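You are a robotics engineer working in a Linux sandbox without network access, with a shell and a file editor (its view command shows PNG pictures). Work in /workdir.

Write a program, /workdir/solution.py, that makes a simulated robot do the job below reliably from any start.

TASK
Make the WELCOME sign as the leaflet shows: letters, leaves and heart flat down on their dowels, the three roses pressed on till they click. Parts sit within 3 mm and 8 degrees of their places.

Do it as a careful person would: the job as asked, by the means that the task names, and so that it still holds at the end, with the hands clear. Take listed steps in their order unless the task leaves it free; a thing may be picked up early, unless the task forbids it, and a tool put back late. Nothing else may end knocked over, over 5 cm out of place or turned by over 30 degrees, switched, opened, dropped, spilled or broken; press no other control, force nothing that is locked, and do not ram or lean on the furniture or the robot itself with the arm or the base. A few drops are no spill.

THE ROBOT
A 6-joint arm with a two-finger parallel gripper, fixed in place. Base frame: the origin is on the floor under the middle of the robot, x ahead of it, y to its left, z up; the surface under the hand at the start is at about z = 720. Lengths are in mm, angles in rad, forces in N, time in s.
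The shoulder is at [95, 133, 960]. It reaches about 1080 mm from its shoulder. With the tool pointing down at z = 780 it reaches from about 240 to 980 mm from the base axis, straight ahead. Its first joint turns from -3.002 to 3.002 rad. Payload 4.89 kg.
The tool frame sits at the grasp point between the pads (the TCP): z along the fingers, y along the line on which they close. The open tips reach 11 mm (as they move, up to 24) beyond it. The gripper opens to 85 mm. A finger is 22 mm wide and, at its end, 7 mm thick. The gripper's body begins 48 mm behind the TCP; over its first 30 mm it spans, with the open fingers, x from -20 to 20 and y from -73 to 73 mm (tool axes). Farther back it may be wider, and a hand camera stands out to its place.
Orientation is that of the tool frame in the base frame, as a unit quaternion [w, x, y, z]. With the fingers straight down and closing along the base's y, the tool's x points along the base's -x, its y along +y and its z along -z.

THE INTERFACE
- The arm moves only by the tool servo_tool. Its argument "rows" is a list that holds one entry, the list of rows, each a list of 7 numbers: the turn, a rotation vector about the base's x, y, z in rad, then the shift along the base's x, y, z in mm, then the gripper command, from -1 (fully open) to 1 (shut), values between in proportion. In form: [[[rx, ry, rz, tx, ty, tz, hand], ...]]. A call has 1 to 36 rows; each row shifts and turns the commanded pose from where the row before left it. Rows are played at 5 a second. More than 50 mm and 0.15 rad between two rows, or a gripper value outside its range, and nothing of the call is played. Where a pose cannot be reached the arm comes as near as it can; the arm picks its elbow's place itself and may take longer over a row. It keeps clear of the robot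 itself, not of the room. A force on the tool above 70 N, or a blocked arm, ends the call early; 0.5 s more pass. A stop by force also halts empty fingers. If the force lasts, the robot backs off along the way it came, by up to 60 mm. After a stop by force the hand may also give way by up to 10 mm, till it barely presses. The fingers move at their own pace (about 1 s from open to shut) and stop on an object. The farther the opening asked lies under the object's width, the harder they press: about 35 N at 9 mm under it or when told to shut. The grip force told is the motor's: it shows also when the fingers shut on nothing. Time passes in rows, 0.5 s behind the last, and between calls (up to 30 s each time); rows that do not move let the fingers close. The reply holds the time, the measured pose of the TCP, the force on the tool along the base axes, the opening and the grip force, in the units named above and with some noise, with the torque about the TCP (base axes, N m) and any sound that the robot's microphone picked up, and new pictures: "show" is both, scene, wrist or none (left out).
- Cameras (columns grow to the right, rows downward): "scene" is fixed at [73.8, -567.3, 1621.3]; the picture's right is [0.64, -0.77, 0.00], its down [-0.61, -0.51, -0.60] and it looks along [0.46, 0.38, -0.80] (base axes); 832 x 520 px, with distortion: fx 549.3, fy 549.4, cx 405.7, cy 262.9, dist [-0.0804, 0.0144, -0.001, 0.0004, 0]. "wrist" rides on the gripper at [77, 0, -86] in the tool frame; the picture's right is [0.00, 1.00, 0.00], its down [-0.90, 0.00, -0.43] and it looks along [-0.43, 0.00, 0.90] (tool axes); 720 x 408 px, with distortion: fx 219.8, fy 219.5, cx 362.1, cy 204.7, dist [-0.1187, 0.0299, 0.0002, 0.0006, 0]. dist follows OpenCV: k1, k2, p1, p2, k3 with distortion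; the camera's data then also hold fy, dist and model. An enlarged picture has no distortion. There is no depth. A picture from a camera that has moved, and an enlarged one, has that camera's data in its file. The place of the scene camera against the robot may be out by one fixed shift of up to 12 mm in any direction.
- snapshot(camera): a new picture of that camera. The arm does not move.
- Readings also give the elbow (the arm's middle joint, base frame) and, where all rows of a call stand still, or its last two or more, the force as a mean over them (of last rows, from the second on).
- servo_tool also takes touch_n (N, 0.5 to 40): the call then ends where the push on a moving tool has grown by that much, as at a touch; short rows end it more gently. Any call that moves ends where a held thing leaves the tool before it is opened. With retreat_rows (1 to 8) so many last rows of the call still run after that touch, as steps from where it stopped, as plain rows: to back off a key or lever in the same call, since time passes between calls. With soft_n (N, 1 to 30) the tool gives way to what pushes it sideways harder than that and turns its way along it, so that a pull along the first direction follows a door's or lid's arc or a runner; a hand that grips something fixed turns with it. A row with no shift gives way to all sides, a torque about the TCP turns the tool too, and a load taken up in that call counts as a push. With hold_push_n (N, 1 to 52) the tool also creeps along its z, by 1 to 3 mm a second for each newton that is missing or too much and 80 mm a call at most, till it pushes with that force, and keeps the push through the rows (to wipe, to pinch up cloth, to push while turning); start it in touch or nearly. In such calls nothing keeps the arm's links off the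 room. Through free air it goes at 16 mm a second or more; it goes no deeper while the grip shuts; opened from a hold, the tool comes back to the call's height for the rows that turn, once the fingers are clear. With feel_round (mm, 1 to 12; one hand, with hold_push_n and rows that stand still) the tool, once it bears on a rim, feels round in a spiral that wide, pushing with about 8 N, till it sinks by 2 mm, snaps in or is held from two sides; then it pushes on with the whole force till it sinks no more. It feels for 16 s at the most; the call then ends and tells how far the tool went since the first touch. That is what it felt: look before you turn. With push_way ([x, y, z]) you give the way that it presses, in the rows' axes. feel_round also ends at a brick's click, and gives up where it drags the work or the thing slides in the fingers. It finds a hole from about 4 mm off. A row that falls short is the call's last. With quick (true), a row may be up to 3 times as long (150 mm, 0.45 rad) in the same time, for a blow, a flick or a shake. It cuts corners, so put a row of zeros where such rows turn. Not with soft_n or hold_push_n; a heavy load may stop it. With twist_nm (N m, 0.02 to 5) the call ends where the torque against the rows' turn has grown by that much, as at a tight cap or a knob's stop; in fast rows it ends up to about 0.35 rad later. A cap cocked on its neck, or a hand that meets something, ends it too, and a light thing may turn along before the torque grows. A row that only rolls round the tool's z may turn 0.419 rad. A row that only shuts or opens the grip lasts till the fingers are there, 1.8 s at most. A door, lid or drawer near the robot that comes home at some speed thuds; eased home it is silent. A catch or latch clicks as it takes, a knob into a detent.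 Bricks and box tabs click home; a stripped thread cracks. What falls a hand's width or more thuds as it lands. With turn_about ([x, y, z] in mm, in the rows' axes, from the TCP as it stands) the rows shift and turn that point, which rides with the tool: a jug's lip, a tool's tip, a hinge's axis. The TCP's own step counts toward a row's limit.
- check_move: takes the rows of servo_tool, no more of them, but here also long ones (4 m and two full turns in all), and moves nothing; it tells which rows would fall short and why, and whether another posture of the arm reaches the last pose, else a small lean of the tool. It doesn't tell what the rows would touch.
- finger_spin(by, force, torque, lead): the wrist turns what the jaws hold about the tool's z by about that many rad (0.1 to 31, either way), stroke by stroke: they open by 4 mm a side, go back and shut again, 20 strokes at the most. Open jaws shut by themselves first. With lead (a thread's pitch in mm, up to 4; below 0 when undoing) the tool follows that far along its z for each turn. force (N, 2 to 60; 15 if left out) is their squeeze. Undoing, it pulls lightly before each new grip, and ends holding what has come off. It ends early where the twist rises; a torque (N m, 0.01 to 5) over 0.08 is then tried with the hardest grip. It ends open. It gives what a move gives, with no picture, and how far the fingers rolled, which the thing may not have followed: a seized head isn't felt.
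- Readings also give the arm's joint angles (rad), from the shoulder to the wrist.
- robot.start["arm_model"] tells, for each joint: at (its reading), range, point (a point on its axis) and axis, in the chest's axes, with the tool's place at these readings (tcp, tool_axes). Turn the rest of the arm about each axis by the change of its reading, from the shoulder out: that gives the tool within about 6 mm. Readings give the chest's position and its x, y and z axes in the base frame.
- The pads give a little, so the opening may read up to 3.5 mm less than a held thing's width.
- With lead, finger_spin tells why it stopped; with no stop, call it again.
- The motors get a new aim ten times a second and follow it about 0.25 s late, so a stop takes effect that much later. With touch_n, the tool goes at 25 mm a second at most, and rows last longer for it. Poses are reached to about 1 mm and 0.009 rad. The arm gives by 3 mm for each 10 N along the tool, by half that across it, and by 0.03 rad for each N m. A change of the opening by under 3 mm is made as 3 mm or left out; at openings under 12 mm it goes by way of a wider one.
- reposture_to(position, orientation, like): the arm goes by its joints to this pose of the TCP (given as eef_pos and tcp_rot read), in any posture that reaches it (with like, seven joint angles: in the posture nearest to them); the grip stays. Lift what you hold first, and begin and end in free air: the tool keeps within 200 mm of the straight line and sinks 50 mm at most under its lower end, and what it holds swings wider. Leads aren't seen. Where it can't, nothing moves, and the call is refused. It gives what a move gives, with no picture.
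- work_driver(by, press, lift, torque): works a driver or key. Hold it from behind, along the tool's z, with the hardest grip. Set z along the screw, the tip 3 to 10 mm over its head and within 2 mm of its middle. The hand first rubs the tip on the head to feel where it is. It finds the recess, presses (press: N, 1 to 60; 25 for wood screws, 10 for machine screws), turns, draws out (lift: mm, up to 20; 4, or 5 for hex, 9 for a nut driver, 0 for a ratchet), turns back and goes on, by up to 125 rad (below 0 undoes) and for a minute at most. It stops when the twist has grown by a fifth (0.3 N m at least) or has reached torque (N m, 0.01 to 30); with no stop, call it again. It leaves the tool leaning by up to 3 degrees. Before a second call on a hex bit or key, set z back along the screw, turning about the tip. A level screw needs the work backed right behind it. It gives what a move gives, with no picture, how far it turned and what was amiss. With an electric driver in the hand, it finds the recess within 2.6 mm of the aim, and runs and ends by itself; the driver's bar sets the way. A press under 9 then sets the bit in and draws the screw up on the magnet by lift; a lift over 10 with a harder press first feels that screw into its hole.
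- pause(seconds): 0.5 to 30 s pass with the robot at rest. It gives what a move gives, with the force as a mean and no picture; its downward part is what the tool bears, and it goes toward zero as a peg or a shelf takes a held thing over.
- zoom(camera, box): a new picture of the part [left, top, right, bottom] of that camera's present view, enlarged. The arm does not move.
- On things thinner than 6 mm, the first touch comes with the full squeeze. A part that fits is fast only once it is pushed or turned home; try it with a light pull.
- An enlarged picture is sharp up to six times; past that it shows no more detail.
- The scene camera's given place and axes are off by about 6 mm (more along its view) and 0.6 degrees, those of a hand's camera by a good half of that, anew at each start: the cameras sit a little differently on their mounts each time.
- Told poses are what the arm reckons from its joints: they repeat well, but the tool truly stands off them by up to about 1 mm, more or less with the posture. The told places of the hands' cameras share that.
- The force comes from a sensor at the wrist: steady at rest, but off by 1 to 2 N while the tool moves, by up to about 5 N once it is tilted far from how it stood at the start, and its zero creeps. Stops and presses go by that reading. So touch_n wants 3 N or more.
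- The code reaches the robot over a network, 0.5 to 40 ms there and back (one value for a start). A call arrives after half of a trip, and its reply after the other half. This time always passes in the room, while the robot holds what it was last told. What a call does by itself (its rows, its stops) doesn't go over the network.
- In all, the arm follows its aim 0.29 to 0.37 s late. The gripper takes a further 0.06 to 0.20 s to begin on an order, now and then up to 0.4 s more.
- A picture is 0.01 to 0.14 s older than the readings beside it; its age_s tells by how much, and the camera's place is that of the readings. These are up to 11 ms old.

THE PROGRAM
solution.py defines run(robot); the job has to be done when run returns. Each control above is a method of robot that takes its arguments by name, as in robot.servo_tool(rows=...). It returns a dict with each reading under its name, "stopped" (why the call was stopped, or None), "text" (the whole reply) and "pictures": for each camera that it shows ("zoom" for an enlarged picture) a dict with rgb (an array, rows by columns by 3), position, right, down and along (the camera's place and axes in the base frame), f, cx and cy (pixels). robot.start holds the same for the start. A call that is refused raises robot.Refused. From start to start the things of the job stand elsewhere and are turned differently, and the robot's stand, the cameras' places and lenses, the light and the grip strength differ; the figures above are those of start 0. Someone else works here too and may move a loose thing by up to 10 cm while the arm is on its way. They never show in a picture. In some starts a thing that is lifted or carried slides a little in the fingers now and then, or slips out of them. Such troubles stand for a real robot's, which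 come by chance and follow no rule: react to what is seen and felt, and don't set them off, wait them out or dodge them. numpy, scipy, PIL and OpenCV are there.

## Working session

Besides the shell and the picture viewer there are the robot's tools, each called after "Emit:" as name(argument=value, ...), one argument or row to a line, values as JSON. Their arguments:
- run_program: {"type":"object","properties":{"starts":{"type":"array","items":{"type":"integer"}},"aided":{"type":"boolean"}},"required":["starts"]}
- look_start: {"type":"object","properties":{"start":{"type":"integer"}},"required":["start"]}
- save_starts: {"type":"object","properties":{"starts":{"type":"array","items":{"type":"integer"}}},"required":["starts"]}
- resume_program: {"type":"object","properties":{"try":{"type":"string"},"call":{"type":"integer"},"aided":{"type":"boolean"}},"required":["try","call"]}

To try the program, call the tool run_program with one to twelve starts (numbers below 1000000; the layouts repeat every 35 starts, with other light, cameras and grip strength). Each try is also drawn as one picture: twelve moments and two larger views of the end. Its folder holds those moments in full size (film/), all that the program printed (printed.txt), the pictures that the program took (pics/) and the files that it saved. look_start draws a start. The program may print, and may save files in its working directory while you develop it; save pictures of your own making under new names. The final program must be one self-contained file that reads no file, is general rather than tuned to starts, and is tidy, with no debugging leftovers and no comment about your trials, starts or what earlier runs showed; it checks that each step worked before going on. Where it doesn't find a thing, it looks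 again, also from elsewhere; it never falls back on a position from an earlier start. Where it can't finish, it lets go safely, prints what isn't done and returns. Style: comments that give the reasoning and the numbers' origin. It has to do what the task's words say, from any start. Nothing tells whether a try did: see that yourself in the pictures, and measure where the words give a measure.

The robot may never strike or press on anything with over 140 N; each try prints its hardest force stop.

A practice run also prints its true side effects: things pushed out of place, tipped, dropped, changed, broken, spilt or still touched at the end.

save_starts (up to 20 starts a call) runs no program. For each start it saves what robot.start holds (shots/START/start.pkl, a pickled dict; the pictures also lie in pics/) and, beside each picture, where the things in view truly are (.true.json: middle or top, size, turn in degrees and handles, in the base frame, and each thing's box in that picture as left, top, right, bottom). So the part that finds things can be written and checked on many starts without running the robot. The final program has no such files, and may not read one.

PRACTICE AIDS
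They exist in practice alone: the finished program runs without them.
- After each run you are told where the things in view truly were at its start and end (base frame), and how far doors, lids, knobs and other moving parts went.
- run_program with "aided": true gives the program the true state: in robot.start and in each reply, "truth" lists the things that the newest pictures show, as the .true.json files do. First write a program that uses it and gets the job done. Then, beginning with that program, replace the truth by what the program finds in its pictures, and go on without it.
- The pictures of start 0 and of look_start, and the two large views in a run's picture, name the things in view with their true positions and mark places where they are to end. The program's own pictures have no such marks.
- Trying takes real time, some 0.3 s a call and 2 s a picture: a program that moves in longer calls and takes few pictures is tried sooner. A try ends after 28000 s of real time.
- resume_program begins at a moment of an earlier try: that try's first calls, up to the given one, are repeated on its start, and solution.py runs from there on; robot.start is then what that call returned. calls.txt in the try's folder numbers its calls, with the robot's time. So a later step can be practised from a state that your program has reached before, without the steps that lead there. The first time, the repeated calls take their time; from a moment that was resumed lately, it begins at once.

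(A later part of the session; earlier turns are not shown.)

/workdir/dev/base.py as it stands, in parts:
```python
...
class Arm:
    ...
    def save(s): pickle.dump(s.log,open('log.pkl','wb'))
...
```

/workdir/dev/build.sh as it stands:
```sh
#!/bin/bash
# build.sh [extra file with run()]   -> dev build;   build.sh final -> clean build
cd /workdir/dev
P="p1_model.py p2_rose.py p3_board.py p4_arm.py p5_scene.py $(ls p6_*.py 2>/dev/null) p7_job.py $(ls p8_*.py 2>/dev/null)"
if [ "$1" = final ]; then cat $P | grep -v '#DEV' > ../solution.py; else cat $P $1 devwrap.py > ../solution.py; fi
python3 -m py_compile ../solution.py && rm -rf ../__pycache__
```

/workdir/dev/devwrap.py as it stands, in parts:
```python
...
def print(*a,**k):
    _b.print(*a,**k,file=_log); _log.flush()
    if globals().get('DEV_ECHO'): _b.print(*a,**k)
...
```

Emit:
resume_program(
  try="023_start129",
  call=145,
  aided=true,
)

```text
start 129: the program ran to its end; ended at 277 s after 2 calls; force stops 0; side effects: ds left tipped; ds left on the floor; ds letter5 on the floor; ds heart on the floor; ds letter4 is still touched; picture: runs/025_start129/film.png
truly, at the start (base frame, mm): round sign board middle [517.0, 432.0, 735.0], turned -47.0 degrees; wooden letter w middle [313.0, 581.0, 736.0], turned -49.0 degrees; wooden letter e middle [131.0, 653.0, 736.0], turned -6.0 degrees; wooden letter l middle [174.0, 720.0, 727.0], turned -69.0 degrees; wooden letter c middle [222.0, 516.0, 736.0], turned -55.0 degrees; wooden letter o middle [299.0, 774.0, 736.0], turned -27.0 degrees; wooden letter m middle [135.0, 559.0, 736.0], turned 28.0 degrees; wooden letter e middle [434.0, 721.0, 727.0], turned 39.0 degrees; wooden leaf middle [813.0, 291.0, 735.0],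 turned -114.0 degrees; wooden leaf middle [567.0, 119.0, 726.0], turned -125.0 degrees; wooden leaf middle [859.0, 89.0, 726.0], turned 43.0 degrees; wooden leaf middle [687.0, 239.0, 735.0], turned -46.0 degrees; wooden leaf middle [909.0, 290.0, 726.0], turned -166.0 degrees; wooden leaf middle [640.0, 108.0, 735.0], turned 169.0 degrees; wooden heart middle [255.0, 662.0, 735.0], turned -151.0 degrees; large rose middle [739.0, 187.0, 742.0], turned 45.0 degrees
truly, at the end (base frame, mm): round sign board middle [517.0, 432.0, 735.0], turned -47.0 degrees; wooden letter w middle [421.0, 533.0, 748.0], turned -47.0 degrees; wooden letter e middle [457.0, 495.0, 748.0], turned -47.0 degrees; wooden letter l middle [485.0, 466.0, 748.0], turned -46.0 degrees; wooden letter c middle [514.0, 434.0, 748.0], turned -47.0 degrees; wooden letter o middle [299.0, 774.0, 742.0], turned -31.0 degrees; wooden letter m middle [77.0, 351.0, 526.0], turned 60.0 degrees; wooden letter e middle [434.0, 721.0, 727.0], turned 39.0 degrees; wooden leaf middle [813.0, 291.0, 735.0], turned -114.0 degrees; wooden leaf middle [567.0, 119.0, 726.0], turned -125.0 degrees; wooden leaf middle [859.0, 89.0, 726.0], turned 43.0 degrees; wooden leaf middle [687.0, 239.0, 735.0], turned -46.0 degrees; wooden leaf middle [909.0, 290.0, 726.0], turned -166.0 degrees; wooden leaf middle [640.0, 108.0, 735.0], turned 169.0 degrees; wooden heart middle [113.0, 468.0, 684.0], turned -128.0 degrees; large rose middle [739.0, 187.0, 742.0], turned 45.0 degrees
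clock: 276.9
eef_pos: [299.2, 774.2, 752.1]
tcp_rot: [0.001, 0.973, -0.23, -0.004]
wrist_force: [-0.2, 0.6, -0.4]
mean force: [-0.28, 1.48, -0.08]
moment: [-0.07, -0.05, 0.01]
gripper_width: 52.1
grasp_force: 37.4
joint angles: [1.103, 1.005, 0.0, 1.082, 2.084, 1.564, -1.574]
elbow: [215.9, 322.9, 1188.0]
joints allow a turn about the tool's z of: [4.538, -1.396]
chest position: [0.0, -0.0, 960.0]
chest axes: [[1.0, 0.0, 0.0], [0.0, 1.0, 0.0], [0.0, 0.0, 1.0]]
{'name': 'round sign board', 'centre': [517.0, 432.0, 735.0], 'size': [370.0, 368.0, 30.0], 'yaw': -47.0, 'tilt': 0, 'foot_top_z': [720.0, 750.0]}
{'name': 'wooden letter o', 'centre': [299.0, 774.0, 742.0], 'size': [46.0, 52.0, 14.0], 'yaw': -31.0, 'tilt': 7, 'foot_top_z': [732.0, 752.0]}
{'name': 'wooden letter m', 'centre': [80.0, 361.0, 596.0], 'size': [50.0, 52.0, 14.0], 'yaw': 56.0, 'tilt': 45, 'foot_top_z': [571.0, 621.0]}
{'name': 'wooden heart', 'centre': [128.0, 484.0, 719.0], 'size': [46.0, 40.0, 12.0], 'yaw': -131.0, 'tilt': 48, 'foot_top_z': [697.0, 740.0]}
```

```bash
cd /workdir; cat > solution.py <<'EOF'
def run(robot):
    s = robot.start
    print(s.get('text'))
    def tell(a):
        for t in a.get('truth', []):
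            if any(w in t['name'] for w in ('letter board', 'letter o', 'letter m', 'heart')): print('  ', t['name'], t['centre'], t['yaw'], t['tilt'], t['foot_top_z'])
    tell(robot.snapshot(camera='scene'))
    robot.snapshot(camera='wrist')
    robot.zoom(camera='wrist', box=[262, 130, 462, 250])
    for w in (56, 52, 48, 41.6):
        a = robot.servo_tool(rows=[[[0, 0, 0, 0, 0, 0, 1 - 2 * w / 85]] * 3], show='both')
        print(w, a['gripper_width'], a['grasp_force'], a['wrist_force'], a['eef_pos'], a.get('heard'))
        tell(a)
EOF
```

```text
(no output)
```

Emit:
resume_program(
  try="023_start129",
  call=144,
  aided=true,
)

```text
start 129: the program ran to its end; ended at 282 s after 7 calls; force stops 0; side effects: ds letter4 is still touched; picture: runs/026_start129/film.png
truly, at the start (base frame, mm): round sign board middle [517.0, 432.0, 735.0], turned -47.0 degrees; wooden letter w middle [313.0, 581.0, 736.0], turned -49.0 degrees; wooden letter e middle [131.0, 653.0, 736.0], turned -6.0 degrees; wooden letter l middle [174.0, 720.0, 727.0], turned -69.0 degrees; wooden letter c middle [222.0, 516.0, 736.0], turned -55.0 degrees; wooden letter o middle [299.0, 774.0, 736.0], turned -27.0 degrees; wooden letter m middle [135.0, 559.0, 736.0], turned 28.0 degrees; wooden letter e middle [434.0, 721.0, 727.0], turned 39.0 degrees; wooden leaf middle [813.0, 291.0, 735.0], turned -114.0 degrees; wooden leaf middle [567.0, 119.0, 726.0], turned -125.0 degrees; wooden leaf middle [859.0, 89.0, 726.0], turned 43.0 degrees; wooden leaf middle [687.0, 239.0, 735.0], turned -46.0 degrees; wooden leaf middle [909.0, 290.0, 726.0], turned -166.0 degrees; wooden leaf middle [640.0, 108.0, 735.0], turned 169.0 degrees; wooden heart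 middle [255.0, 662.0, 735.0], turned -151.0 degrees; large rose middle [739.0, 187.0, 742.0], turned 45.0 degrees
truly, at the end (base frame, mm): round sign board middle [517.0, 432.0, 735.0], turned -47.0 degrees; wooden letter w middle [421.0, 533.0, 748.0], turned -47.0 degrees; wooden letter e middle [457.0, 495.0, 748.0], turned -47.0 degrees; wooden letter l middle [485.0, 466.0, 748.0], turned -46.0 degrees; wooden letter c middle [514.0, 434.0, 748.0], turned -47.0 degrees; wooden letter o middle [297.0, 776.0, 747.0], turned -33.0 degrees; wooden letter m middle [135.0, 560.0, 736.0], turned 28.0 degrees; wooden letter e middle [434.0, 721.0, 727.0], turned 39.0 degrees; wooden leaf middle [813.0, 291.0, 735.0], turned -114.0 degrees; wooden leaf middle [567.0, 119.0, 726.0], turned -125.0 degrees; wooden leaf middle [859.0, 89.0, 726.0], turned 43.0 degrees; wooden leaf middle [687.0, 239.0, 735.0], turned -46.0 degrees; wooden leaf middle [909.0, 290.0, 726.0], turned -166.0 degrees; wooden leaf middle [640.0, 108.0, 735.0], turned 169.0 degrees; wooden heart middle [256.0, 663.0, 735.0], turned -150.0 degrees; large rose middle [739.0, 187.0, 742.0], turned 45.0 degrees
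clock: 275.2
eef_pos: [299.2, 774.6, 752.2]
tcp_rot: [0.001, 0.973, -0.23, -0.004]
wrist_force: [-0.5, 1.3, -0.4]
mean force: [-0.58, 1.24, -0.6]
moment: [-0.17, -0.09, 0.0]
gripper_width: 61.2
grasp_force: 0.1
joint angles: [1.103, 1.005, 0.0, 1.08, 2.082, 1.564, -1.574]
elbow: [215.9, 323.9, 1188.0]
joints allow a turn about the tool's z of: [4.538, -1.396]
chest position: [0.0, -0.0, 960.0]
chest axes: [[1.0, 0.0, 0.0], [0.0, 1.0, 0.0], [0.0, 0.0, 1.0]]
   wooden letter o [299.0, 774.0, 736.0] -27.0 0 [729.0, 743.0]
   wooden letter m [135.0, 559.0, 736.0] 28.0 0 [729.0, 743.0]
   wooden heart [255.0, 662.0, 735.0] -151.0 0 [729.0, 741.0]
56 56.3 0.0 [-0.7, 1.4, -0.7] [299.2, 774.6, 752.2] None
   wooden letter o [299.0, 774.0, 736.0] -27.0 0 [729.0, 743.0]
   wooden letter m [135.0, 559.0, 736.0] 28.0 0 [729.0, 743.0]
   wooden heart [255.0, 662.0, 735.0] -151.0 0 [729.0, 741.0]
52 52.5 0.0 [-0.7, 1.2, -0.5] [299.1, 774.6, 752.2] None
   wooden letter o [299.0, 774.0, 736.0] -27.0 0 [729.0, 743.0]
   wooden letter m [135.0, 559.0, 736.0] 28.0 0 [729.0, 743.0]
   wooden heart [255.0, 662.0, 735.0] -151.0 0 [729.0, 741.0]
48 53.5 25.7 [-0.3, 0.5, 0.2] [299.2, 774.7, 752.7] None
   wooden letter o [297.0, 776.0, 747.0] -33.0 14 [732.0, 762.0]
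   wooden letter m [135.0, 560.0, 736.0] 28.0 0 [729.0, 743.0]
   wooden heart [256.0, 663.0, 735.0] -150.0 0 [729.0, 741.0]
41.6 53.5 38.0 [-0.3, 0.4, 0.3] [299.2, 774.7, 752.6] None
   wooden letter o [297.0, 776.0, 747.0] -33.0 14 [732.0, 761.0]
   wooden letter m [135.0, 560.0, 736.0] 28.0 0 [729.0, 743.0]
   wooden heart [256.0, 663.0, 735.0] -150.0 0 [729.0, 741.0]
```

```bash
cd /workdir/dev && ./build.sh final && md5sum ../solution.py bak/final_c.py && wc -l ../solution.py && ls /workdir/runs | tail -20 && ls /workdir/runs/026_start129 /workdir/runs/026_start129/pics && cat /workdir/runs/026_start129/printed.txt
```

```text
11d2641f9461bdc4ec53fe26ed0664eb  ../solution.py
11d2641f9461bdc4ec53fe26ed0664eb  bak/final_c.py
1892 ../solution.py
021_start61
021_start63
021_start94
021_start96
021_start98
022_start3
022_start63
023_start117
023_start124
023_start129
023_start131
023_start133
023_start30
023_start31
023_start32
023_start33
023_start34
024_start129
025_start129
026_start129
/workdir/runs/026_start129:
calls.txt
film
film.png
pics
printed.txt
solution.py

/workdir/runs/026_start129/pics:
176_scene.json
176_scene.png
177_wrist.json
177_wrist.png
178_zoom.json
178_zoom.png
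179_scene.json
179_scene.png
179_wrist.json
179_wrist.png
180_scene.json
180_scene.png
180_wrist.json
180_wrist.png
181_scene.json
181_scene.png
181_wrist.json
181_wrist.png
182_scene.json
182_scene.png
182_wrist.json
182_wrist.png
clock: 275.2
eef_pos: [299.2, 774.6, 752.2]
tcp_rot: [0.001, 0.973, -0.23, -0.004]
wrist_force: [-0.5, 1.3, -0.4]
mean force: [-0.58, 1.24, -0.6]
moment: [-0.17, -0.09, 0.0]
gripper_width: 61.2
grasp_force: 0.1
joint angles: [1.103, 1.005, 0.0, 1.08, 2.082, 1.564, -1.574]
elbow: [215.9, 323.9, 1188.0]
joints allow a turn about the tool's z of: [4.538, -1.396]
chest position: [0.0, -0.0, 960.0]
chest axes: [[1.0, 0.0, 0.0], [0.0, 1.0, 0.0], [0.0, 0.0, 1.0]]
   wooden letter o [299.0, 774.0, 736.0] -27.0 0 [729.0, 743.0]
   wooden letter m [135.0, 559.0, 736.0] 28.0 0 [729.0, 743.0]
   wooden heart [255.0, 662.0, 735.0] -151.0 0 [729.0, 741.0]
56 56.3 0.0 [-0.7, 1.4, -0.7] [299.2, 774.6, 752.2] None
   wooden letter o [299.0, 774.0, 736.0] -27.0 0 [729.0, 743.0]
   wooden letter m [135.0, 559.0, 736.0] 28.0 0 [729.0, 743.0]
   wooden heart [255.0, 662.0, 735.0] -151.0 0 [729.0, 741.0]
52 52.5 0.0 [-0.7, 1.2, -0.5] [299.1, 774.6, 752.2] None
   wooden letter o [299.0, 774.0, 736.0] -27.0 0 [729.0, 743.0]
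   wooden letter m [135.0, 559.0, 736.0] 28.0 0 [729.0, 743.0]
   wooden heart [255.0, 662.0, 735.0] -151.0 0 [729.0, 741.0]
48 53.5 25.7 [-0.3, 0.5, 0.2] [299.2, 774.7, 752.7] None
   wooden letter o [297.0, 776.0, 747.0] -33.0 14 [732.0, 762.0]
   wooden letter m [135.0, 560.0, 736.0] 28.0 0 [729.0, 743.0]
   wooden heart [256.0, 663.0, 735.0] -150.0 0 [729.0, 741.0]
41.6 53.5 38.0 [-0.3, 0.4, 0.3] [299.2, 774.7, 752.6] None
   wooden letter o [297.0, 776.0, 747.0] -33.0 14 [732.0, 761.0]
   wooden letter m [135.0, 560.0, 736.0] 28.0 0 [729.0, 743.0]
   wooden heart [256.0, 663.0, 735.0] -150.0 0 [729.0, 741.0]
```

```bash
cd /workdir/dev && cat p8_work.py
```

```text
    def look(self, point, zoom):
        """A picture to find loose parts in."""
        view = self.arm.look(point, zoom)
        view.board = self.scene.board
        return view

    def look_round(self, point, yaw=None, wide=False):
        """Notes the parts about a point, and gives the picture."""
        point = at_height(point[:2], self.scene.table)
        self.travel(self.vantage(point, 330, yaw))
        if wide:
            self.wide.append(self.arm.look())
            self.scene.read_table(self.wide)
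        view = self.look(point, 1.9)
        self.scene.notice(view)
        return view

    def examine(self, point, shape):
        """Looks from three sides at a thing that one picture leaves in doubt."""
        views = []
        for slant in circle(0.34, 3):
            self.travel(self.vantage(point, 190, slant=slant))
            views.append(self.look(point, 3))
        self.scene.unravel(views, point, shape)

    def survey(self):
        """One picture covers 300 x 550 mm; three on each side of the board take in the loose parts."""
        board = self.scene.board
        for x, y in ((370, 170), (370, 10), (370, -150), (-350, -150), (-350, 10), (-350, 170)):
            with contextlib.suppress(Unreachable):
                self.look_round(apply(board, [x, y, 0]), heading_of(board), wide=y < 100)
        print('survey', len(self.scene.loose), [(p.shape.name[-4:], round(p.merit, 2)) for p in self.scene.loose if p.merit < 1.25], 'mats', len(self.scene.mats), 'leaflet', self.scene.leaflet is not None) #DEV
        return True

    def candidates(self, shape):
        return [part for part in self.scene.of_shape(shape)
                if all(np.linalg.norm(part.middle - spot) > 20 for spot in self.barred)]

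    def search(self, shape, near):
        """Goes over the whole table, from a point outwards, until a part of this shape turns up."""
        scene, examined = self.scene, []
        spots = apply(scene.board, grid([560, 300, 0, -300], [-150, 10, 170, 290], [0]))
        spots = [near, near] + sorted(spots, key=lambda spot: np.linalg.norm(spot[:2] - near[:2]))
        for again, (k, spot) in itertools.product((0, 1), enumerate(spots)):
            if self.candidates(shape):
                return
            with contextlib.suppress(Unreachable):
                view = self.look_round(spot, heading_of(scene.board) + (-0.8, 1.6)[(again + k) % 2])
                for point in scene.unexplained(view, shape, spot, 200):
                    looks = sum(np.linalg.norm(point - old) < 20 for old in examined)
                    if looks <= again and not self.candidates(shape):
                        examined.append(point)
                        self.examine(point, shape)
        raise Missing(f'no {shape.name} is to be seen within reach')

    def sight_board(self, point):
        """The board as seen from here, so with the same error of the arm as the part in the fingers."""
        arm, scene = self.arm, self.scene
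        view = arm.look(point, 1.3)
        if self.held:
            view.hide(self.held.shape, view.tool @ self.held.pose)
        for step in scene.done:
            view.hide(PLACES[step][0], scene.place(step))
        edges = functools.partial(board_edges, covered=list(scene.done))
        board, shares = fit_face([view], edges, scene.board, [3, 3, 0.3, 0.002, 0.002, 0.02], (8, 4, 2.4, 1.2, 0.8))
        d = inverse(scene.board) @ board #DEV
        print('| board n%d' % view.n, np.round(shares, 2), d[:3, 3].round(1), np.degrees(turn_vector(d[:3, :3])).round(1)) #DEV
        DEV['notes'].append(('board', view.n, board, set(scene.done))) #DEV
        if min(shares[:2]) < 0.4:       # of the rim and of the stripe
            return None
        scene.follow(board)
        return board

    def refind_board(self):
        """Someone may have moved it."""
        scene = self.scene
        self.carry(self.vantage(scene.board[:3, 3], 380))
        board = self.match_board(scene.board[:2, 3], scene.board[2, 3],
                                 yaw_of(scene.board) + np.arange(-0.8, 0.8, 0.08))
        if board is not None:
            scene.follow(board)
        if self.sight_board(scene.board[:3, 3]) is None:
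            raise Trouble('the board cannot be made out')

    # ---- taking a part

    def risk(self, tool, out, maps, openings):
        """What speaks against working here, after coming in against the direction `out`."""
        lean = np.arccos(np.clip(-tool[2, 2], -1, 1))
        if lean > 1.2 or not (self.arm.reaches(tool) and self.arm.reaches(moved(tool, HOVER * out))):
            return np.inf
        points = np.vstack([hand_points(opening) for opening in openings])
        tight, roomy = np.max([self.crowding(moved(tool, back * out), maps, points, 0.8)
                               for back in (0, 8, 20, HOVER)], 0)
        return 8 * (tight > 0) + 2 * tight + min(1.5, 0.3 * roomy) + lean + 20 * max(0, lean - 0.65)

    def best_fit(self, step, held, width, maps):
        """Of the turns that suit the place, the one with the least risk: that risk, and the turn."""
        place = self.scene.place(step)
        return min((self.risk(place @ flat_pose(0, 0, 0, angle) @ held, UP, maps, (width, width + 7)), angle)
                   for angle in PLACES[step][0].turns)

    def plan(self, part, step):
        """The safest hold and its cost; one that does not also suit the board costs a second grasp."""
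        maps, placing_maps, best = self.scene.obstacles(part), self.scene.obstacles(part, step), (np.inf, None)
        for hold in holds_for(part.shape, part.upset):
            if hold.cost >= best[0]:
                break
            tool = part.pose @ hold.taking
            cost = hold.cost + self.risk(tool, -tool[:3, 2], maps, (hold.width, hold.opening))
            cost += 3 * sum(np.allclose(hold.taking, other.taking, atol=0.3) for other, _ in self.tried)
            if cost < best[0]:
                cost += min(REGRASP, self.best_fit(step, hold.held, hold.width, placing_maps)[0])
                if cost < best[0]:
                    best = cost, hold
        return best

    def hold_for(self, part, step):
        cost, hold = self.plan(part, step)
        DEV['plan'] = cost #DEV
        if hold is None:
            raise Unreachable(f'the {part.shape.name} lies out of reach')
        return hold

    def reluctance(self, part, step):
        """Among like parts, one that has fallen on the board goes first, and one that has made trouble last."""
        failures = sum(np.linalg.norm(part.middle - middle) < 20 for _, middle in self.tried)
        return not self.scene.on_board(part), self.plan(part, step)[0] + failures

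    def look_closely(self, part, step):
        """Sees a part afresh from close by, since it may have been moved; None if it is not there."""
        scene, shape, near, hold = self.scene, part.shape, part.middle, self.plan(part, step)[1]
        self.travel(self.vantage(near, 210, hold and lean_and_yaw(part.pose @ hold.taking)[1]))
        view = self.look(near, 2.2)
        scene.notice(view, part)
        part = scene.nearest(shape, near)
        if scene.unexplained(view, shape, near, 25) or part and (part.upset or self.tried):
            self.examine(part.middle if part else near, shape)
            part = scene.nearest(shape, near)
        return part

    def find(self, step):
        """The part that is best taken for this step, and the hold for it."""
        shape, near = PLACES[step][0], self.arm.tool[:3, 3]
        for _ in range(4):
            self.search(shape, near)
            part = min(self.candidates(shape), key=lambda part: self.reluctance(part, step))
            spot = part.middle
            try:
                part = self.look_closely(part, step)
                if part:
                    return part, self.hold_for(part, step)
                near = spot
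                print('   not there any more:', shape.name, DEV['n'], near) #DEV
            except Unreachable:     # it may be a misreading of something far off, with the true part still unseen
                self.barred.append(spot)
                print('   barred:', shape.name, DEV['n'], spot) #DEV
        raise Trouble(f'the {shape.name} keeps out of sight')

    def take(self, part, hold):
        """Grips the part and lifts it."""
        arm = self.arm
        self.tried.append((hold, part.middle))
        tool = part.pose @ hold.taking
        out = -tool[:3, 2]
        self.travel(moved(tool, HOVER * out))
        arm.set_opening(hold.opening)
        # Seen with the hand turned as for the grasp, the arm's own error drops out.
        view = self.look(part.middle, 3.5)
        placed, share = refit(view, part.shape, part.pose)
        print('%-10s n%d at' % (part.shape.name, view.n), placed[:3, 3].round(), 'tilt %.0f plan %.1f hold %.1f lean %.0f w %.0f share %.2f/%.2f shift %.1f' % (np.degrees(tilt_of(placed)), DEV['plan'], hold.cost, np.degrees(np.linalg.norm(lean_and_yaw(tool)[0])), hold.width, part.merit, share, apart(placed, part.pose)), end=' ') #DEV
        DEV['notes'].append(('take', view.n, part.shape.name, placed)) #DEV
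        if share < 0.55 or apart(placed, part.pose) > 5:
            raise Trouble(f'the {part.shape.name} is no longer where it was')
        part.pose, tool = placed, placed @ hold.taking
        held, unloaded = hold.held, arm.force[2]
        if arm.feel(tool, 6, 5, via=moved(tool, 22 * out)):
            # The rim of a mat may stop a finger and still leave wall enough.  The tips reach farther as they shut.
            arm.move(moved(arm.tool, out * (0.3 + tip_reach(hold.width) - tip_reach(hold.opening))))
            short = (arm.tool - tool)[:3, 3] @ placed[:3, :3]
            print('short', short, end=' ') #DEV
            if hold.depth - short @ hold.outward < 2.2:
                arm.move(moved(arm.tool, HOVER * out))
                raise Trouble('the fingers met something')
            held = moved(held, short)
        arm.set_opening(hold.width - 10)        # 9 mm under the width gives the full squeeze
        print('grip %.1f f %.0f' % (arm.opening - hold.width, arm.reply['grasp_force']), arm.force) #DEV
        if abs(arm.opening - hold.width) > 5:
            arm.set_opening(max(hold.opening, arm.opening + 5))
            arm.move(moved(arm.tool, HOVER * out))
            raise Trouble('the fingers closed on something else')
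        self.scene.loose.remove(part)
        self.held, self.gripped = Part(part.shape, inverse(held)), arm.opening
        start, free = arm.tool, moved(arm.tool, 10 * UP)
        if arm.feel(free, 3.5, 5) and arm.force[2] < unloaded - 3:
            # Fallen askew onto a dowel, a part can jam there and lift the board, which weighs 8 N.
            print('   stuck', arm.force, unloaded) #DEV
            arm.move(start)
            self.scene.loose.append(part)
            self.let_go()
            raise Trouble(f'the {part.shape.name} is caught on something')
        arm.move(free, moved(free, 30 * unit(out + UP)), step=15)

    def carry(self, goal):
        self.travel(goal, *([apply(self.held.pose, self.held.shape.points[::4])] if self.held else []))

    def measure_held(self):
        """Finds how the part sits in the fingers; it may have slid or turned there."""
        arm, part = self.arm, self.held
        view = arm.look(apply(arm.tool, part.middle), 3.2)
        middle, best = pose(part.middle), (0.0, None)
        slides = grid([0, -6, 6], [0], [0, -5, 5], [0, -0.2, 0.2], [0, -0.3, 0.3, -0.6, 0.6], [0])
        for slide in sorted(slides, key=lambda slide: abs(slide) @ [1, 1, 1, 45, 20, 1]):
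            guess = middle @ nudge(slide) @ inverse(middle) @ part.pose
            placed, share = fit_part([view], part.shape, view.tool @ guess, IN_HAND)
            if share > best[0]:
                best = share, inverse(view.tool) @ placed
            if best[0] > 0.78:
                break
        d = inverse(part.pose) @ best[1] if best[0] else np.eye(4) #DEV
        print('     held n%d share %.2f d' % (view.n, best[0]), d[:3, 3].round(1), np.degrees(turn_vector(d[:3, :3])).round(1), end=' ') #DEV
        DEV['notes'].append(('held', view.n, part.shape.name, best[1], part.pose)) #DEV
        if best[0] < 0.5:
            raise Trouble(f'the {part.shape.name} cannot be made out in the fingers')
        before, part.pose = part.middle, best[1]
        # One picture tells the distance to 1.5 mm only.  Short of a clear slide, the grasp knows it better.
        sunk = (before - part.middle) @ part.pose[:3, 2]
        if abs(sunk) < 2.3:
            self.correct_depth(0.7 * sunk)

    def correct_depth(self, rise):
        """Shifts the held part's pose along the line of sight, which leaves its picture the same."""
        part = self.held
        ray = part.middle - self.arm.mount[:3, 3]
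        part.pose = moved(part.pose, ray * rise / (ray @ part.pose[:3, 2]))

    def let_go(self):
        """Takes the push off first, or the arm would spring down as the fingers open."""
        arm = self.arm
        if arm.force[2] > 5:
            arm.move(moved(arm.tool, UP * arm.force[2] * GIVE))
        self.held = None
        arm.set_opening(arm.opening + 9)
        arm.move(moved(arm.tool, HOVER * UP), step=15)
        arm.set_opening(FULL_OPENING)

    def set_aside(self):
        """Lays the held part on a free spot, as nearly face up as the hold allows."""
        arm, scene, part = self.arm, self.scene, self.held
        spots = [spot for mat in scene.mats
                 for spot in apply(mat, at_height(grid(np.arange(-100, 101, 20), np.arange(-70, 71, 20)), 0))]
        if not spots:       # then on the table, round the board
            spots = apply(scene.board, at_height(circle(BOARD_RADIUS + 70, 36), -BOARD_THICKNESS))
        maps, options = scene.obstacles(), []
        for spot in spots:
            room = min([np.linalg.norm(other.middle[:2] - spot[:2]) for other in scene.loose] + [90])
            options.append((np.linalg.norm(spot[:2] - arm.tool[:2, 3]) / 40 + (90 - room) / 2.5, *spot))
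        best, foot = (np.inf, None), footing(part.shape, part.pose, arm.opening)
        for cost, *spot in sorted(options):
            for yaw in yaw_of(scene.board) + np.arange(8) * np.pi / 4 if cost < best[0] else ():
                tool = flat_pose(*spot, yaw) @ inverse(foot)
                risk = cost + self.risk(tool, UP, maps, (arm.opening + 9,))
                if risk < best[0]:
                    best = risk, tool
        tool = best[1]
        if tool is None:
            raise Unreachable(f'there is no spot to lay the {part.shape.name} down')
        print('     set aside', tool[:3, 3].round(), round(best[0], 1), 'left %.0f lean %.0f' % (np.degrees(tilt_of(tool @ part.pose)), np.degrees(np.arccos(-tool[2, 2])))) #DEV
        self.carry(moved(tool, HOVER * UP))
        arm.feel(moved(tool, -12 * UP), 4, 3)
        scene.loose.append(Part(part.shape, tool @ part.pose))
        self.let_go()

    # ---- putting it on the board

    def stage(self, place):
        """The tool pose, near a place, that shows the held part against the bare strip beside the letters."""
        tool = self.scene.board @ moved(place, HOVER * UP) @ inverse(self.held.pose)
        eye, middle = (tool @ self.arm.mount)[:3, 3], apply(tool, self.held.middle)
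        behind = eye + (middle - eye) * (self.scene.board[2, 3] - eye[2]) / (middle - eye)[2]
        goal = moved(tool, apply(self.scene.board, [0.9 * place[0, 3], 66 if place[1, 3] > 10 else -66, 0]) - behind)
        return goal if self.arm.reaches(goal) else tool

    def lower(self, seat):
        """Lowers the held part until it touches; gives its height above the seat."""
        arm, tool = self.arm, seat @ inverse(self.held.pose)
        start = max(DOWEL_HEIGHT + 4, arm.tool[2, 3] - tool[2, 3] + 3)
        arm.move(moved(arm.tool, 3 * UP), moved(tool, start * UP), step=30)
        if not arm.feel(moved(tool, (DOWEL_HEIGHT + 4) * UP), 5, 5):
            arm.feel(moved(tool, -3.5 * UP), 5, 1.5)
            if arm.tool[2, 3] - tool[2, 3] > DOWEL_HEIGHT / 2:      # it may only be sticking on a tip's slope
                print('     first h %.1f' % (arm.tool[2, 3] - tool[2, 3])) #DEV
                arm.feel(moved(tool, -2 * UP), 12, 1.5)
        print('     lower n%d h %.1f' % (DEV['n'], arm.tool[2, 3] - tool[2, 3]), (arm.tool - tool)[:2, 3].round(2), arm.force, arm.reply['moment'], arm.clicks) #DEV
        return arm.tool[2, 3] - tool[2, 3]

    def insert(self, seat):
        """Gets the held part down over its dowels.  Their tips guide it from 1.3 mm off."""
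        arm, down = self.arm, DOWEL_HEIGHT / 2
        height = self.lower(seat)
        if abs(height - DOWEL_HEIGHT) < 4:
            # It stands on the tips, which tells how low it truly hangs, and so where it is.
            self.correct_depth(DOWEL_HEIGHT - height)
            height = self.lower(seat)
        if abs(height - DOWEL_HEIGHT) < 4:
            top = arm.tool[2, 3]
            arm.play([np.zeros(6)] * 10, hold_push_n=10, feel_round=3, push_way=[0, 0, -1])
            height += arm.tool[2, 3] - top
            print('     felt h %.1f' % height, arm.reply.get('the tool went since the first touch'), arm.force) #DEV
        return height < down

    def put_on(self, step):
        """Puts the held part on its dowels and lets go; tells whether the hold allowed that."""
        arm, scene, part = self.arm, self.scene, self.held
        for _ in range(4):
            risk, angle = self.best_fit(step, inverse(part.pose), arm.opening, scene.obstacles(None, step, (0, 4)))
            if risk > REGRASP:
                print('     risk', risk) #DEV
                return False
            place = PLACES[step][1] @ flat_pose(0, 0, 0, angle)
            self.carry(self.stage(place))
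            self.measure_held()
            if self.sight_board(scene.place(step)[:3, 3]) is None:
                self.refind_board()
                continue
            tool = scene.board @ place @ inverse(part.pose)
            if self.risk(tool, UP, scene.obstacles(None, step, (0, 4)), (arm.opening, arm.opening + 7)) > REGRASP:
                print('     risk after measuring') #DEV
                continue
            # A last look from just above the dowels leaves hardly any way to go blind.
            arm.move(moved(tool, HOVER * UP), step=30)
            arm.feel(moved(tool, 20 * UP), 5, 5)
            board = self.sight_board(scene.place(step)[:3, 3])
            if self.insert((scene.board if board is None else board) @ place):
                self.let_go()
                return True
            arm.move(moved(arm.tool, HOVER * UP), step=15)
        return False

    def sits(self, step, view):
        """Whether this picture shows the part at its place, flat on the board."""
        scene, shape, view = self.scene, PLACES[step][0], copy.copy(view)
        for other in scene.done - {step}:
            view.hide(PLACES[other][0], scene.place(other))
        turns = (0,) if isinstance(shape, Flat) else (0, 0.3, -0.3)      # a rose is free to turn on its dowel
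        placed, share = max((fit_part([view], shape, scene.place(step) @ flat_pose(0, 0, 0, angle), SEATED)
                             for angle in turns), key=lambda fit: fit[1])
        off = inverse(scene.place(step)) @ placed #DEV
        print('     sits %d n%d share %.2f' % (step, view.n, share), off[:3, 3].round(1), np.degrees(turn_vector(off[:3, :3])).round(1)) #DEV
        return share > 0.5 and scene.seats(step, placed)

    def press(self, step):
        """Presses on a rose's middle with the shut fingers, 4 N harder each time, until it clicks."""
        arm, scene = self.arm, self.scene
        top = apply(scene.place(step), UP * (PLACES[step][0].height + tip_reach(0)))
        maps, yaw = scene.obstacles(), lean_and_yaw(arm.tool)[1]
        tools = [hand_pose(top, yaw + swing) for swing in sorted(np.arange(-6, 6) * np.pi / 6, key=abs)]
        tool = min(tools, key=lambda tool: self.risk(moved(tool, 10 * UP), UP, maps, (0,)))
        self.travel(moved(tool, 35 * UP))
        arm.set_opening(0)
        clicks = arm.clicks
        arm.feel(moved(tool, -5 * UP), 4, 2.5)
        while arm.clicks <= clicks and arm.force[2] < 46 and arm.tool[2, 3] > tool[2, 3] - 5:
            print('       press h %.1f' % (arm.tool[2, 3] - tool[2, 3]), arm.force, arm.reply['moment']) #DEV
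            arm.move(moved(arm.tool, -4 * GIVE * UP))
        print('     pressed h %.1f' % (arm.tool[2, 3] - tool[2, 3]), arm.force, arm.clicks) #DEV
        arm.move(moved(arm.tool, UP * (HOVER + arm.force[2] * GIVE)), step=15)
        arm.set_opening(FULL_OPENING)

    def roses(self):
        return [step for step in sorted(self.scene.done, reverse=True) if isinstance(PLACES[step][0], Rose)]

    def fasten_roses(self):
        """Presses the roses on the board, the newest first, until each has given its click."""
        for step in self.roses():
            if self.arm.clicks < len(self.roses()):
                self.press(step)
        return self.arm.clicks >= len(self.roses())

    # ---- the whole job

    def recover(self):
        """After trouble: empty fingers, clear of everything, and a look for what may have fallen."""
        arm = self.arm
        for tries_left in (2, 1, 0):
                arm.play([np.zeros(6)] * 5)
                spot, fallen = arm.tool[:3, 3], self.held and arm.opening < self.gripped - 4
                print('   recover at', spot, 'opening', arm.opening, self.gripped, 'fallen', bool(fallen)) #DEV
                arm.move(moved(arm.tool, 30 * UP), step=15)
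                if self.held and not fallen:
                    return self.set_aside() if tries_left else self.put_down()
                self.held = None
                arm.set_opening(FULL_OPENING)
                return self.look_round(spot) if fallen else None

    def put_down(self):
        """The last resort with a part in the fingers: straight down until it touches."""
        self.arm.feel(moved(self.arm.tool, UP * (self.scene.table - self.arm.tool[2, 3])), 4, 5)
        self.let_go()

    def persist(self, tries, action, *arguments):
        """Repeats an action until it tells of success, with a recovery after each trouble."""
        for _ in range(tries):
            try:
                if action(*arguments):
                    return True
            except Missing as trouble:
                print(f'Leaving this step for later: {trouble}.')
                break
            except Exception as trouble:        # a fit that breaks down on one picture is trouble like any other
                print(f'Trying again: {trouble}')
                if not isinstance(trouble, Trouble): print(_tb.format_exc()) #DEV
                self.recover()
        return False

    def attempt(self, step):
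        """One go at a step; tells whether the part is then seen at its place."""
        arm, scene = self.arm, self.scene
        part, hold = self.find(step)
        if scene.seats(step, part.pose):
            scene.loose.remove(part)
            return True
        self.take(part, hold)
        if not self.put_on(step):
            self.set_aside()
            return False
        if self.sits(step, arm.look(apply(scene.place(step), UP * part.shape.height / 2), 3.2)):
            return True
        self.refind_board()
        self.look_round(scene.place(step)[:3, 3])
        return False

    def inspect(self):
        """Looks the sign over from above, and takes back the steps that do not hold."""
        scene, unseen = self.scene, set(self.scene.done)
        self.refind_board()
        while unseen:
            step = min(unseen)
            point = scene.place(step)[:3, 3]
            self.travel(self.vantage(point, 240))
            self.sight_board(point)
            view = self.arm.look(point, 2)
            good = {k for k in unseen if in_full_view(view, PLACES[k][0], scene.place(k)) and self.sits(k, view)}
            if step not in good:
                scene.done.remove(step)
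                scene.notice(view)
            unseen -= good | {step}
        return True

    def work(self):
        """Goes through the leaflet's steps, and again for whatever the inspection finds wanting."""
        if not (self.persist(3, self.calibrate) and self.persist(2, self.survey)):
            return
        for _ in range(3):
            for step in range(len(PLACES)):
                if step not in DEV.get('steps', [step]): continue #DEV
                self.tried, self.barred = [], []
                if step not in self.scene.done and self.persist(10, self.attempt, step):
                    self.scene.done.add(step)
                    self.persist(2, self.fasten_roses)
            self.persist(2, self.inspect)
            self.persist(1, self.fasten_roses)
            if not self.left_to_do():
                return
            if len(self.scene.done) >= len(DEV.get('steps', PLACES)): return #DEV

    def left_to_do(self):
        done = self.scene.done if self.scene else set()
        left = [f'the {shape.name} of step {step + 1} is not on its dowels'
                for step, (shape, _) in enumerate(PLACES) if step not in done]
        if done and self.arm.clicks < len(self.roses()):
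            left.append('a rose has not clicked')
        return left


def run(robot):
    job = Job(robot)
    DEV['job'] = job #DEV
    try:
        job.work()
    except Exception as error:      # whatever it was, the hand must end empty and clear
        print(f'Giving up: {error!r}')
        print(_tb.format_exc()) #DEV
        job.recover()
    left = job.left_to_do()
    print(f'Not done: {"; ".join(left)}.' if left else 'The sign is made.')
```

```bash
cd /workdir && cat dev/t36.py && python3 - <<'E'
from PIL import Image
import glob
fs=['runs/026_start129/pics/%s.png'%n for n in ['177_wrist','178_zoom','179_wrist','180_wrist','181_wrist','182_wrist']]
ims=[Image.open(f).convert('RGB') for f in fs]
print([i.size for i in ims])
W=Image.new('RGB',(1440,1224))
for k,i in enumerate(ims):
    W.paste(i.resize((720,408)),((k%2)*720,(k//2)*408))
W.save('/tmp/a.png')
E
```

```text
from raw import *
r=Raw(sys.argv[1]); a,b=int(sys.argv[2]),int(sys.argv[3]); f0=r.pic(0)['f']; ims=[]
for k,n in enumerate(r.nums):
    if a<=n<=b:
        p=r.pic(k); v=r.view(k); l,y=lean_and_yaw(v.tool); print(n,round(p['f']/f0,2),v.tool[:3,3].round(),'yaw %.0f'%np.degrees(y),np.degrees(l).round())
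        im=p['rgb'].copy(); cv2.putText(im,str(n),(10,50),0,1.6,(255,255,0),3); ims.append(im)
sheet(ims[:36],int(sys.argv[4]),1560//int(sys.argv[4]))
[(720, 408), (720, 411), (720, 408), (720, 408), (720, 408), (720, 408)]
```

View /tmp/a.png

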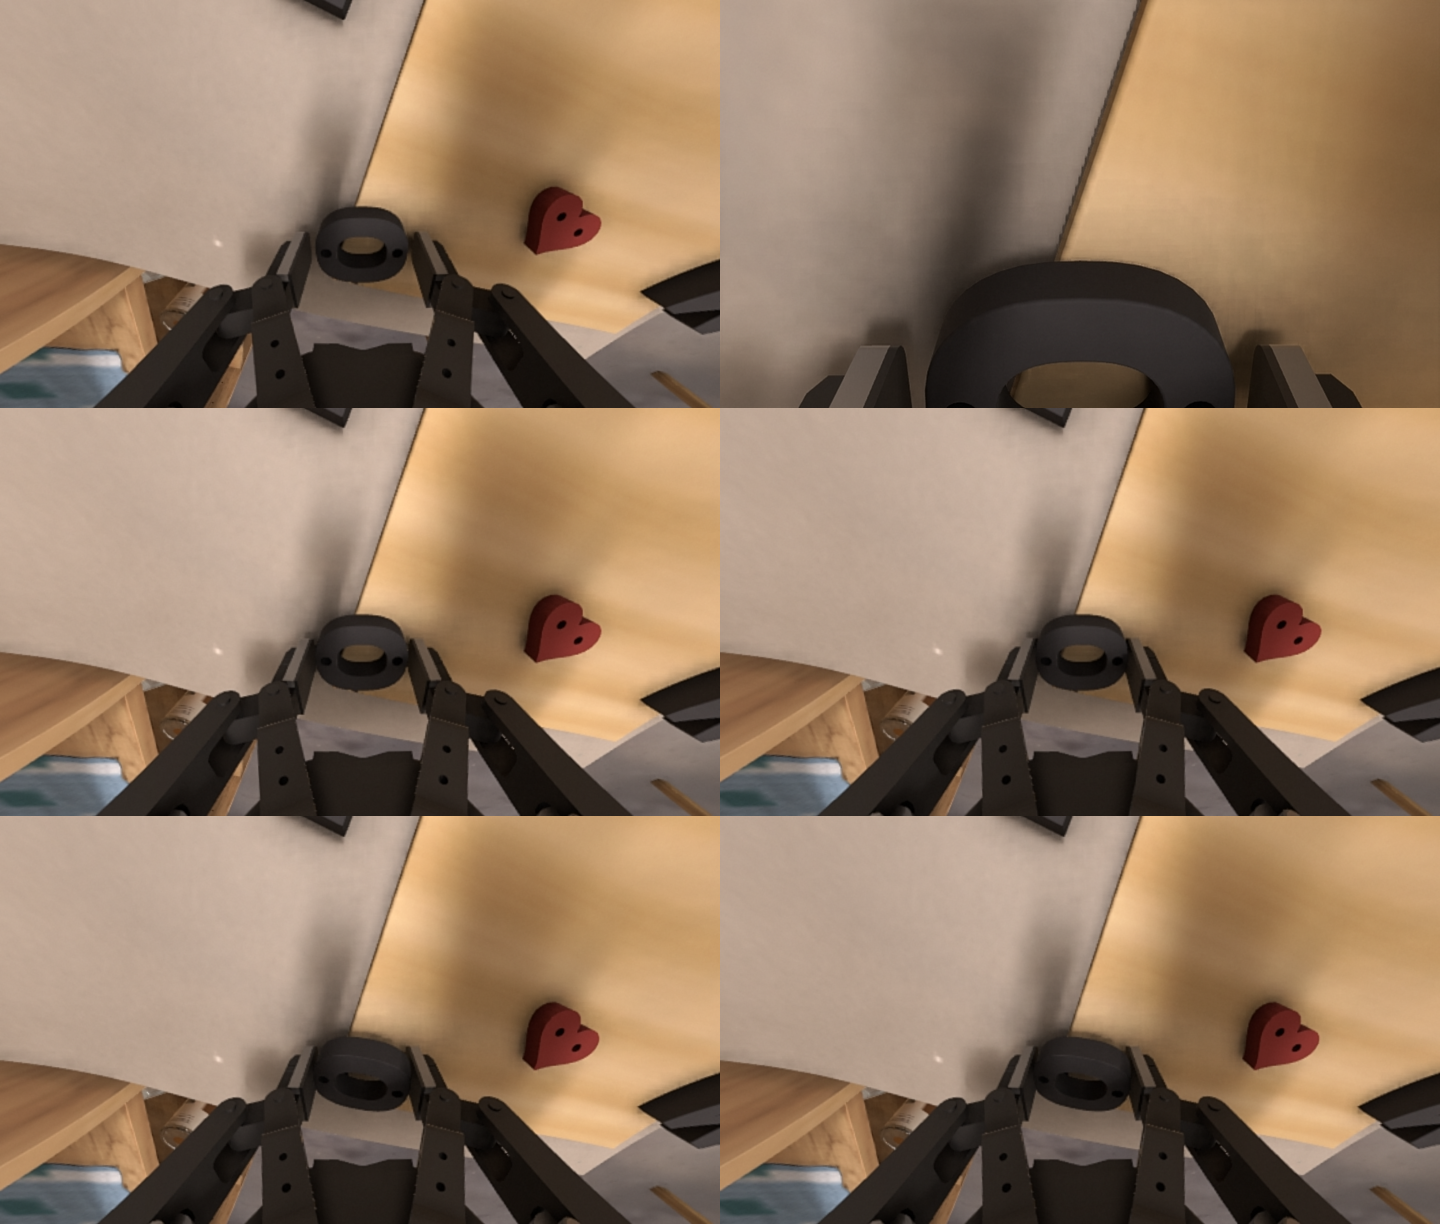

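```bash
cd /workdir/runs && ls | wc -l && sed -n 1,30p 021_start94/printed.txt | cut -c1-220
```

```text
100
real 1587 cpu 200 calls 478 pics 150 clock 935.2 done 17
```

```bash
cd /workdir/dev && cat p6*.py | head -330; ls
```

```text
# -------------------------------------------------------------------- grips

# The hand can lean this far before it meets the table: with its camera down, and with its camera up.
LEAN_LIMITS = (-0.62, 0.9)


def hand_turn(direction, pitch, roll=0.0):
    """The tool's turn in a part's frame, for fingers that close in this direction."""
    return turn((direction - np.pi / 2) * UP) @ DOWN @ turn([0, pitch, 0]) @ turn([roll, 0, 0])


def footing(shape, held, opening):
    """The level that a held part is laid on, in the tool frame: as near its underside as the hand can lean."""
    pitch = np.arctan2(held[0, 2], -held[2, 2])
    rotation = turn([0, pitch - np.clip(pitch, *LEAN_LIMITS), 0]) @ held[:3, :3]
    points, middle = apply(held, shape.points), apply(held, UP * shape.height / 2)
    tips = grid([-11, 11], [-opening / 2, opening / 2], [tip_reach(opening)])
    return pose(middle + rotation[:, 2] * ((np.vstack([points, tips]) - middle) @ rotation[:, 2]).min(), rotation)


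class Hold:
    """A way to take a part: where the tool stands in the part's frame, and what it costs in safety.

    `taking` is the tool's pose as the fingers close, `held` once the part has settled between them.
    The pads cover `depth` of the part, counted against the direction `outward`.
    """

    def __init__(self, shape, grip, slack, pitch):
        direction, self.width = grip[2:]
        self.opening = self.width + slack
        self.cost = 3 * abs(pitch) + 0.3 * (9 - slack) + 12 * abs(pitch - np.clip(pitch, *LEAN_LIMITS))
        if isinstance(shape, Flat):
            self.cost += 0.3 * shape.grips.index(grip) + 3 * (direction not in (ACROSS, UPRIGHT))


class FromAbove(Hold):
    """For a part that lies face up.  The fingers' lowest corner comes `clear` above its underside."""

    def __init__(self, shape, grip, side, pitch, roll, clear, slack):
        super().__init__(shape, grip, slack, pitch)
        x, y, direction, width = grip
        self.depth, self.outward = shape.height - clear - width * abs(roll), UP
        self.cost += 14 * abs(roll) + 0.6 * abs(clear - 2.5)
        inset = 11 * min(0.8, abs(pitch) / 0.8)         # a pitched pad is used near that corner
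        poses = []
        for angle in (roll, 0):
            rotation = hand_turn(direction + side, pitch, angle)
            anchor = [-inset * np.sign(pitch), 0, tip_reach(width)]
            rise = (11 - inset) * abs(np.sin(pitch)) + width / 2 * abs(np.sin(angle))
            poses.append(pose([x, y, clear + rise] - rotation @ anchor, rotation))
        self.taking, self.held = poses


class Righting(Hold):
    """For a part on its side or its face.  Laid down with the hand leaning the other way, it turns over."""

    def __init__(self, shape, grip, side, pitch, inset, depth):
        super().__init__(shape, grip, 9, pitch)
        x, y, direction, width = grip
        rotation = hand_turn(direction + side, pitch)
        self.depth, self.outward = depth, -rotation[:, 2]
        self.taking = self.held = pose([x, y, shape.waist] - rotation @ [inset, 0, tip_reach(width) - depth], rotation)
        # The lower its weight is when it is let go, the surer it stays as it was laid.
        weight = apply(inverse(self.held @ footing(shape, inverse(self.held), width)), shape.points.mean(0))
        self.cost += 3 + 0.2 * weight[2] + 0.15 * abs(inset) + 10 / depth


@functools.cache
def holds_for(shape, upset):
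    """All ways to take this shape, the cheapest first.  From above, both pads reach 4.5 mm down its walls or more."""
    rolls, sides = (0, 0.09, -0.09, 0.19, -0.19, 0.29, -0.29), (0, np.pi)
    pitches = 0.16 * (np.arange(-4, 5) if upset else np.arange(-7, 8))
    holds = [FromAbove(shape, grip, side, pitch, roll, clear, slack)
             for grip, roll, clear in itertools.product(shape.grips, rolls, (0, 2.5, 4.5, 6.5))
             if clear + grip[3] * abs(roll) < shape.height - 4.5
             for side, pitch, slack in itertools.product(sides, pitches, (9, 5))]
    if upset:
        pitches = 0.16 * np.arange(-19, 20)
        holds += [Righting(shape, *choice)
                  for choice in itertools.product(shape.grips, sides, pitches, (-7, 0, 7), (3, 6, 10))]
    return sorted(holds, key=lambda hold: hold.cost)
B0.pkl
bak
base.py
brief.py
build.sh
cal0.pkl
devwrap.py
geo.py
large_hull.pkl
lib.py
mosaic.png
p1_model.py
p2_rose.py
p3_board.py
p4_arm.py
p5_scene.py
p6_grip.py
p7_job.py
p8_work.py
raw.py
sheet.py
small_hull.pkl
sub.py
t1.py
t10.py
t11.py
t12.py
t13.py
t14.py
t15.py
t16.py
t17.py
t18.py
t19.py
t2.py
t20.py
t21.py
t22.py
t23.py
t24.py
t25.py
t26.py
t27.py
t28.py
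t29.py
t3.py
t30.py
t31.py
t32.py
t33.py
t34.py
t35.py
t36.py
t4.py
t5.py
t6.py
t7.py
t8.py
t9.py
tl.sh
trace.py
trace2.py
trace3.py
traced.pkl
v1.py
x_all.py
x_collect.py
x_drop.py
x_phantom.py
x_rose.py
x_slant.py
x_steps.py
x_tumble.py
```

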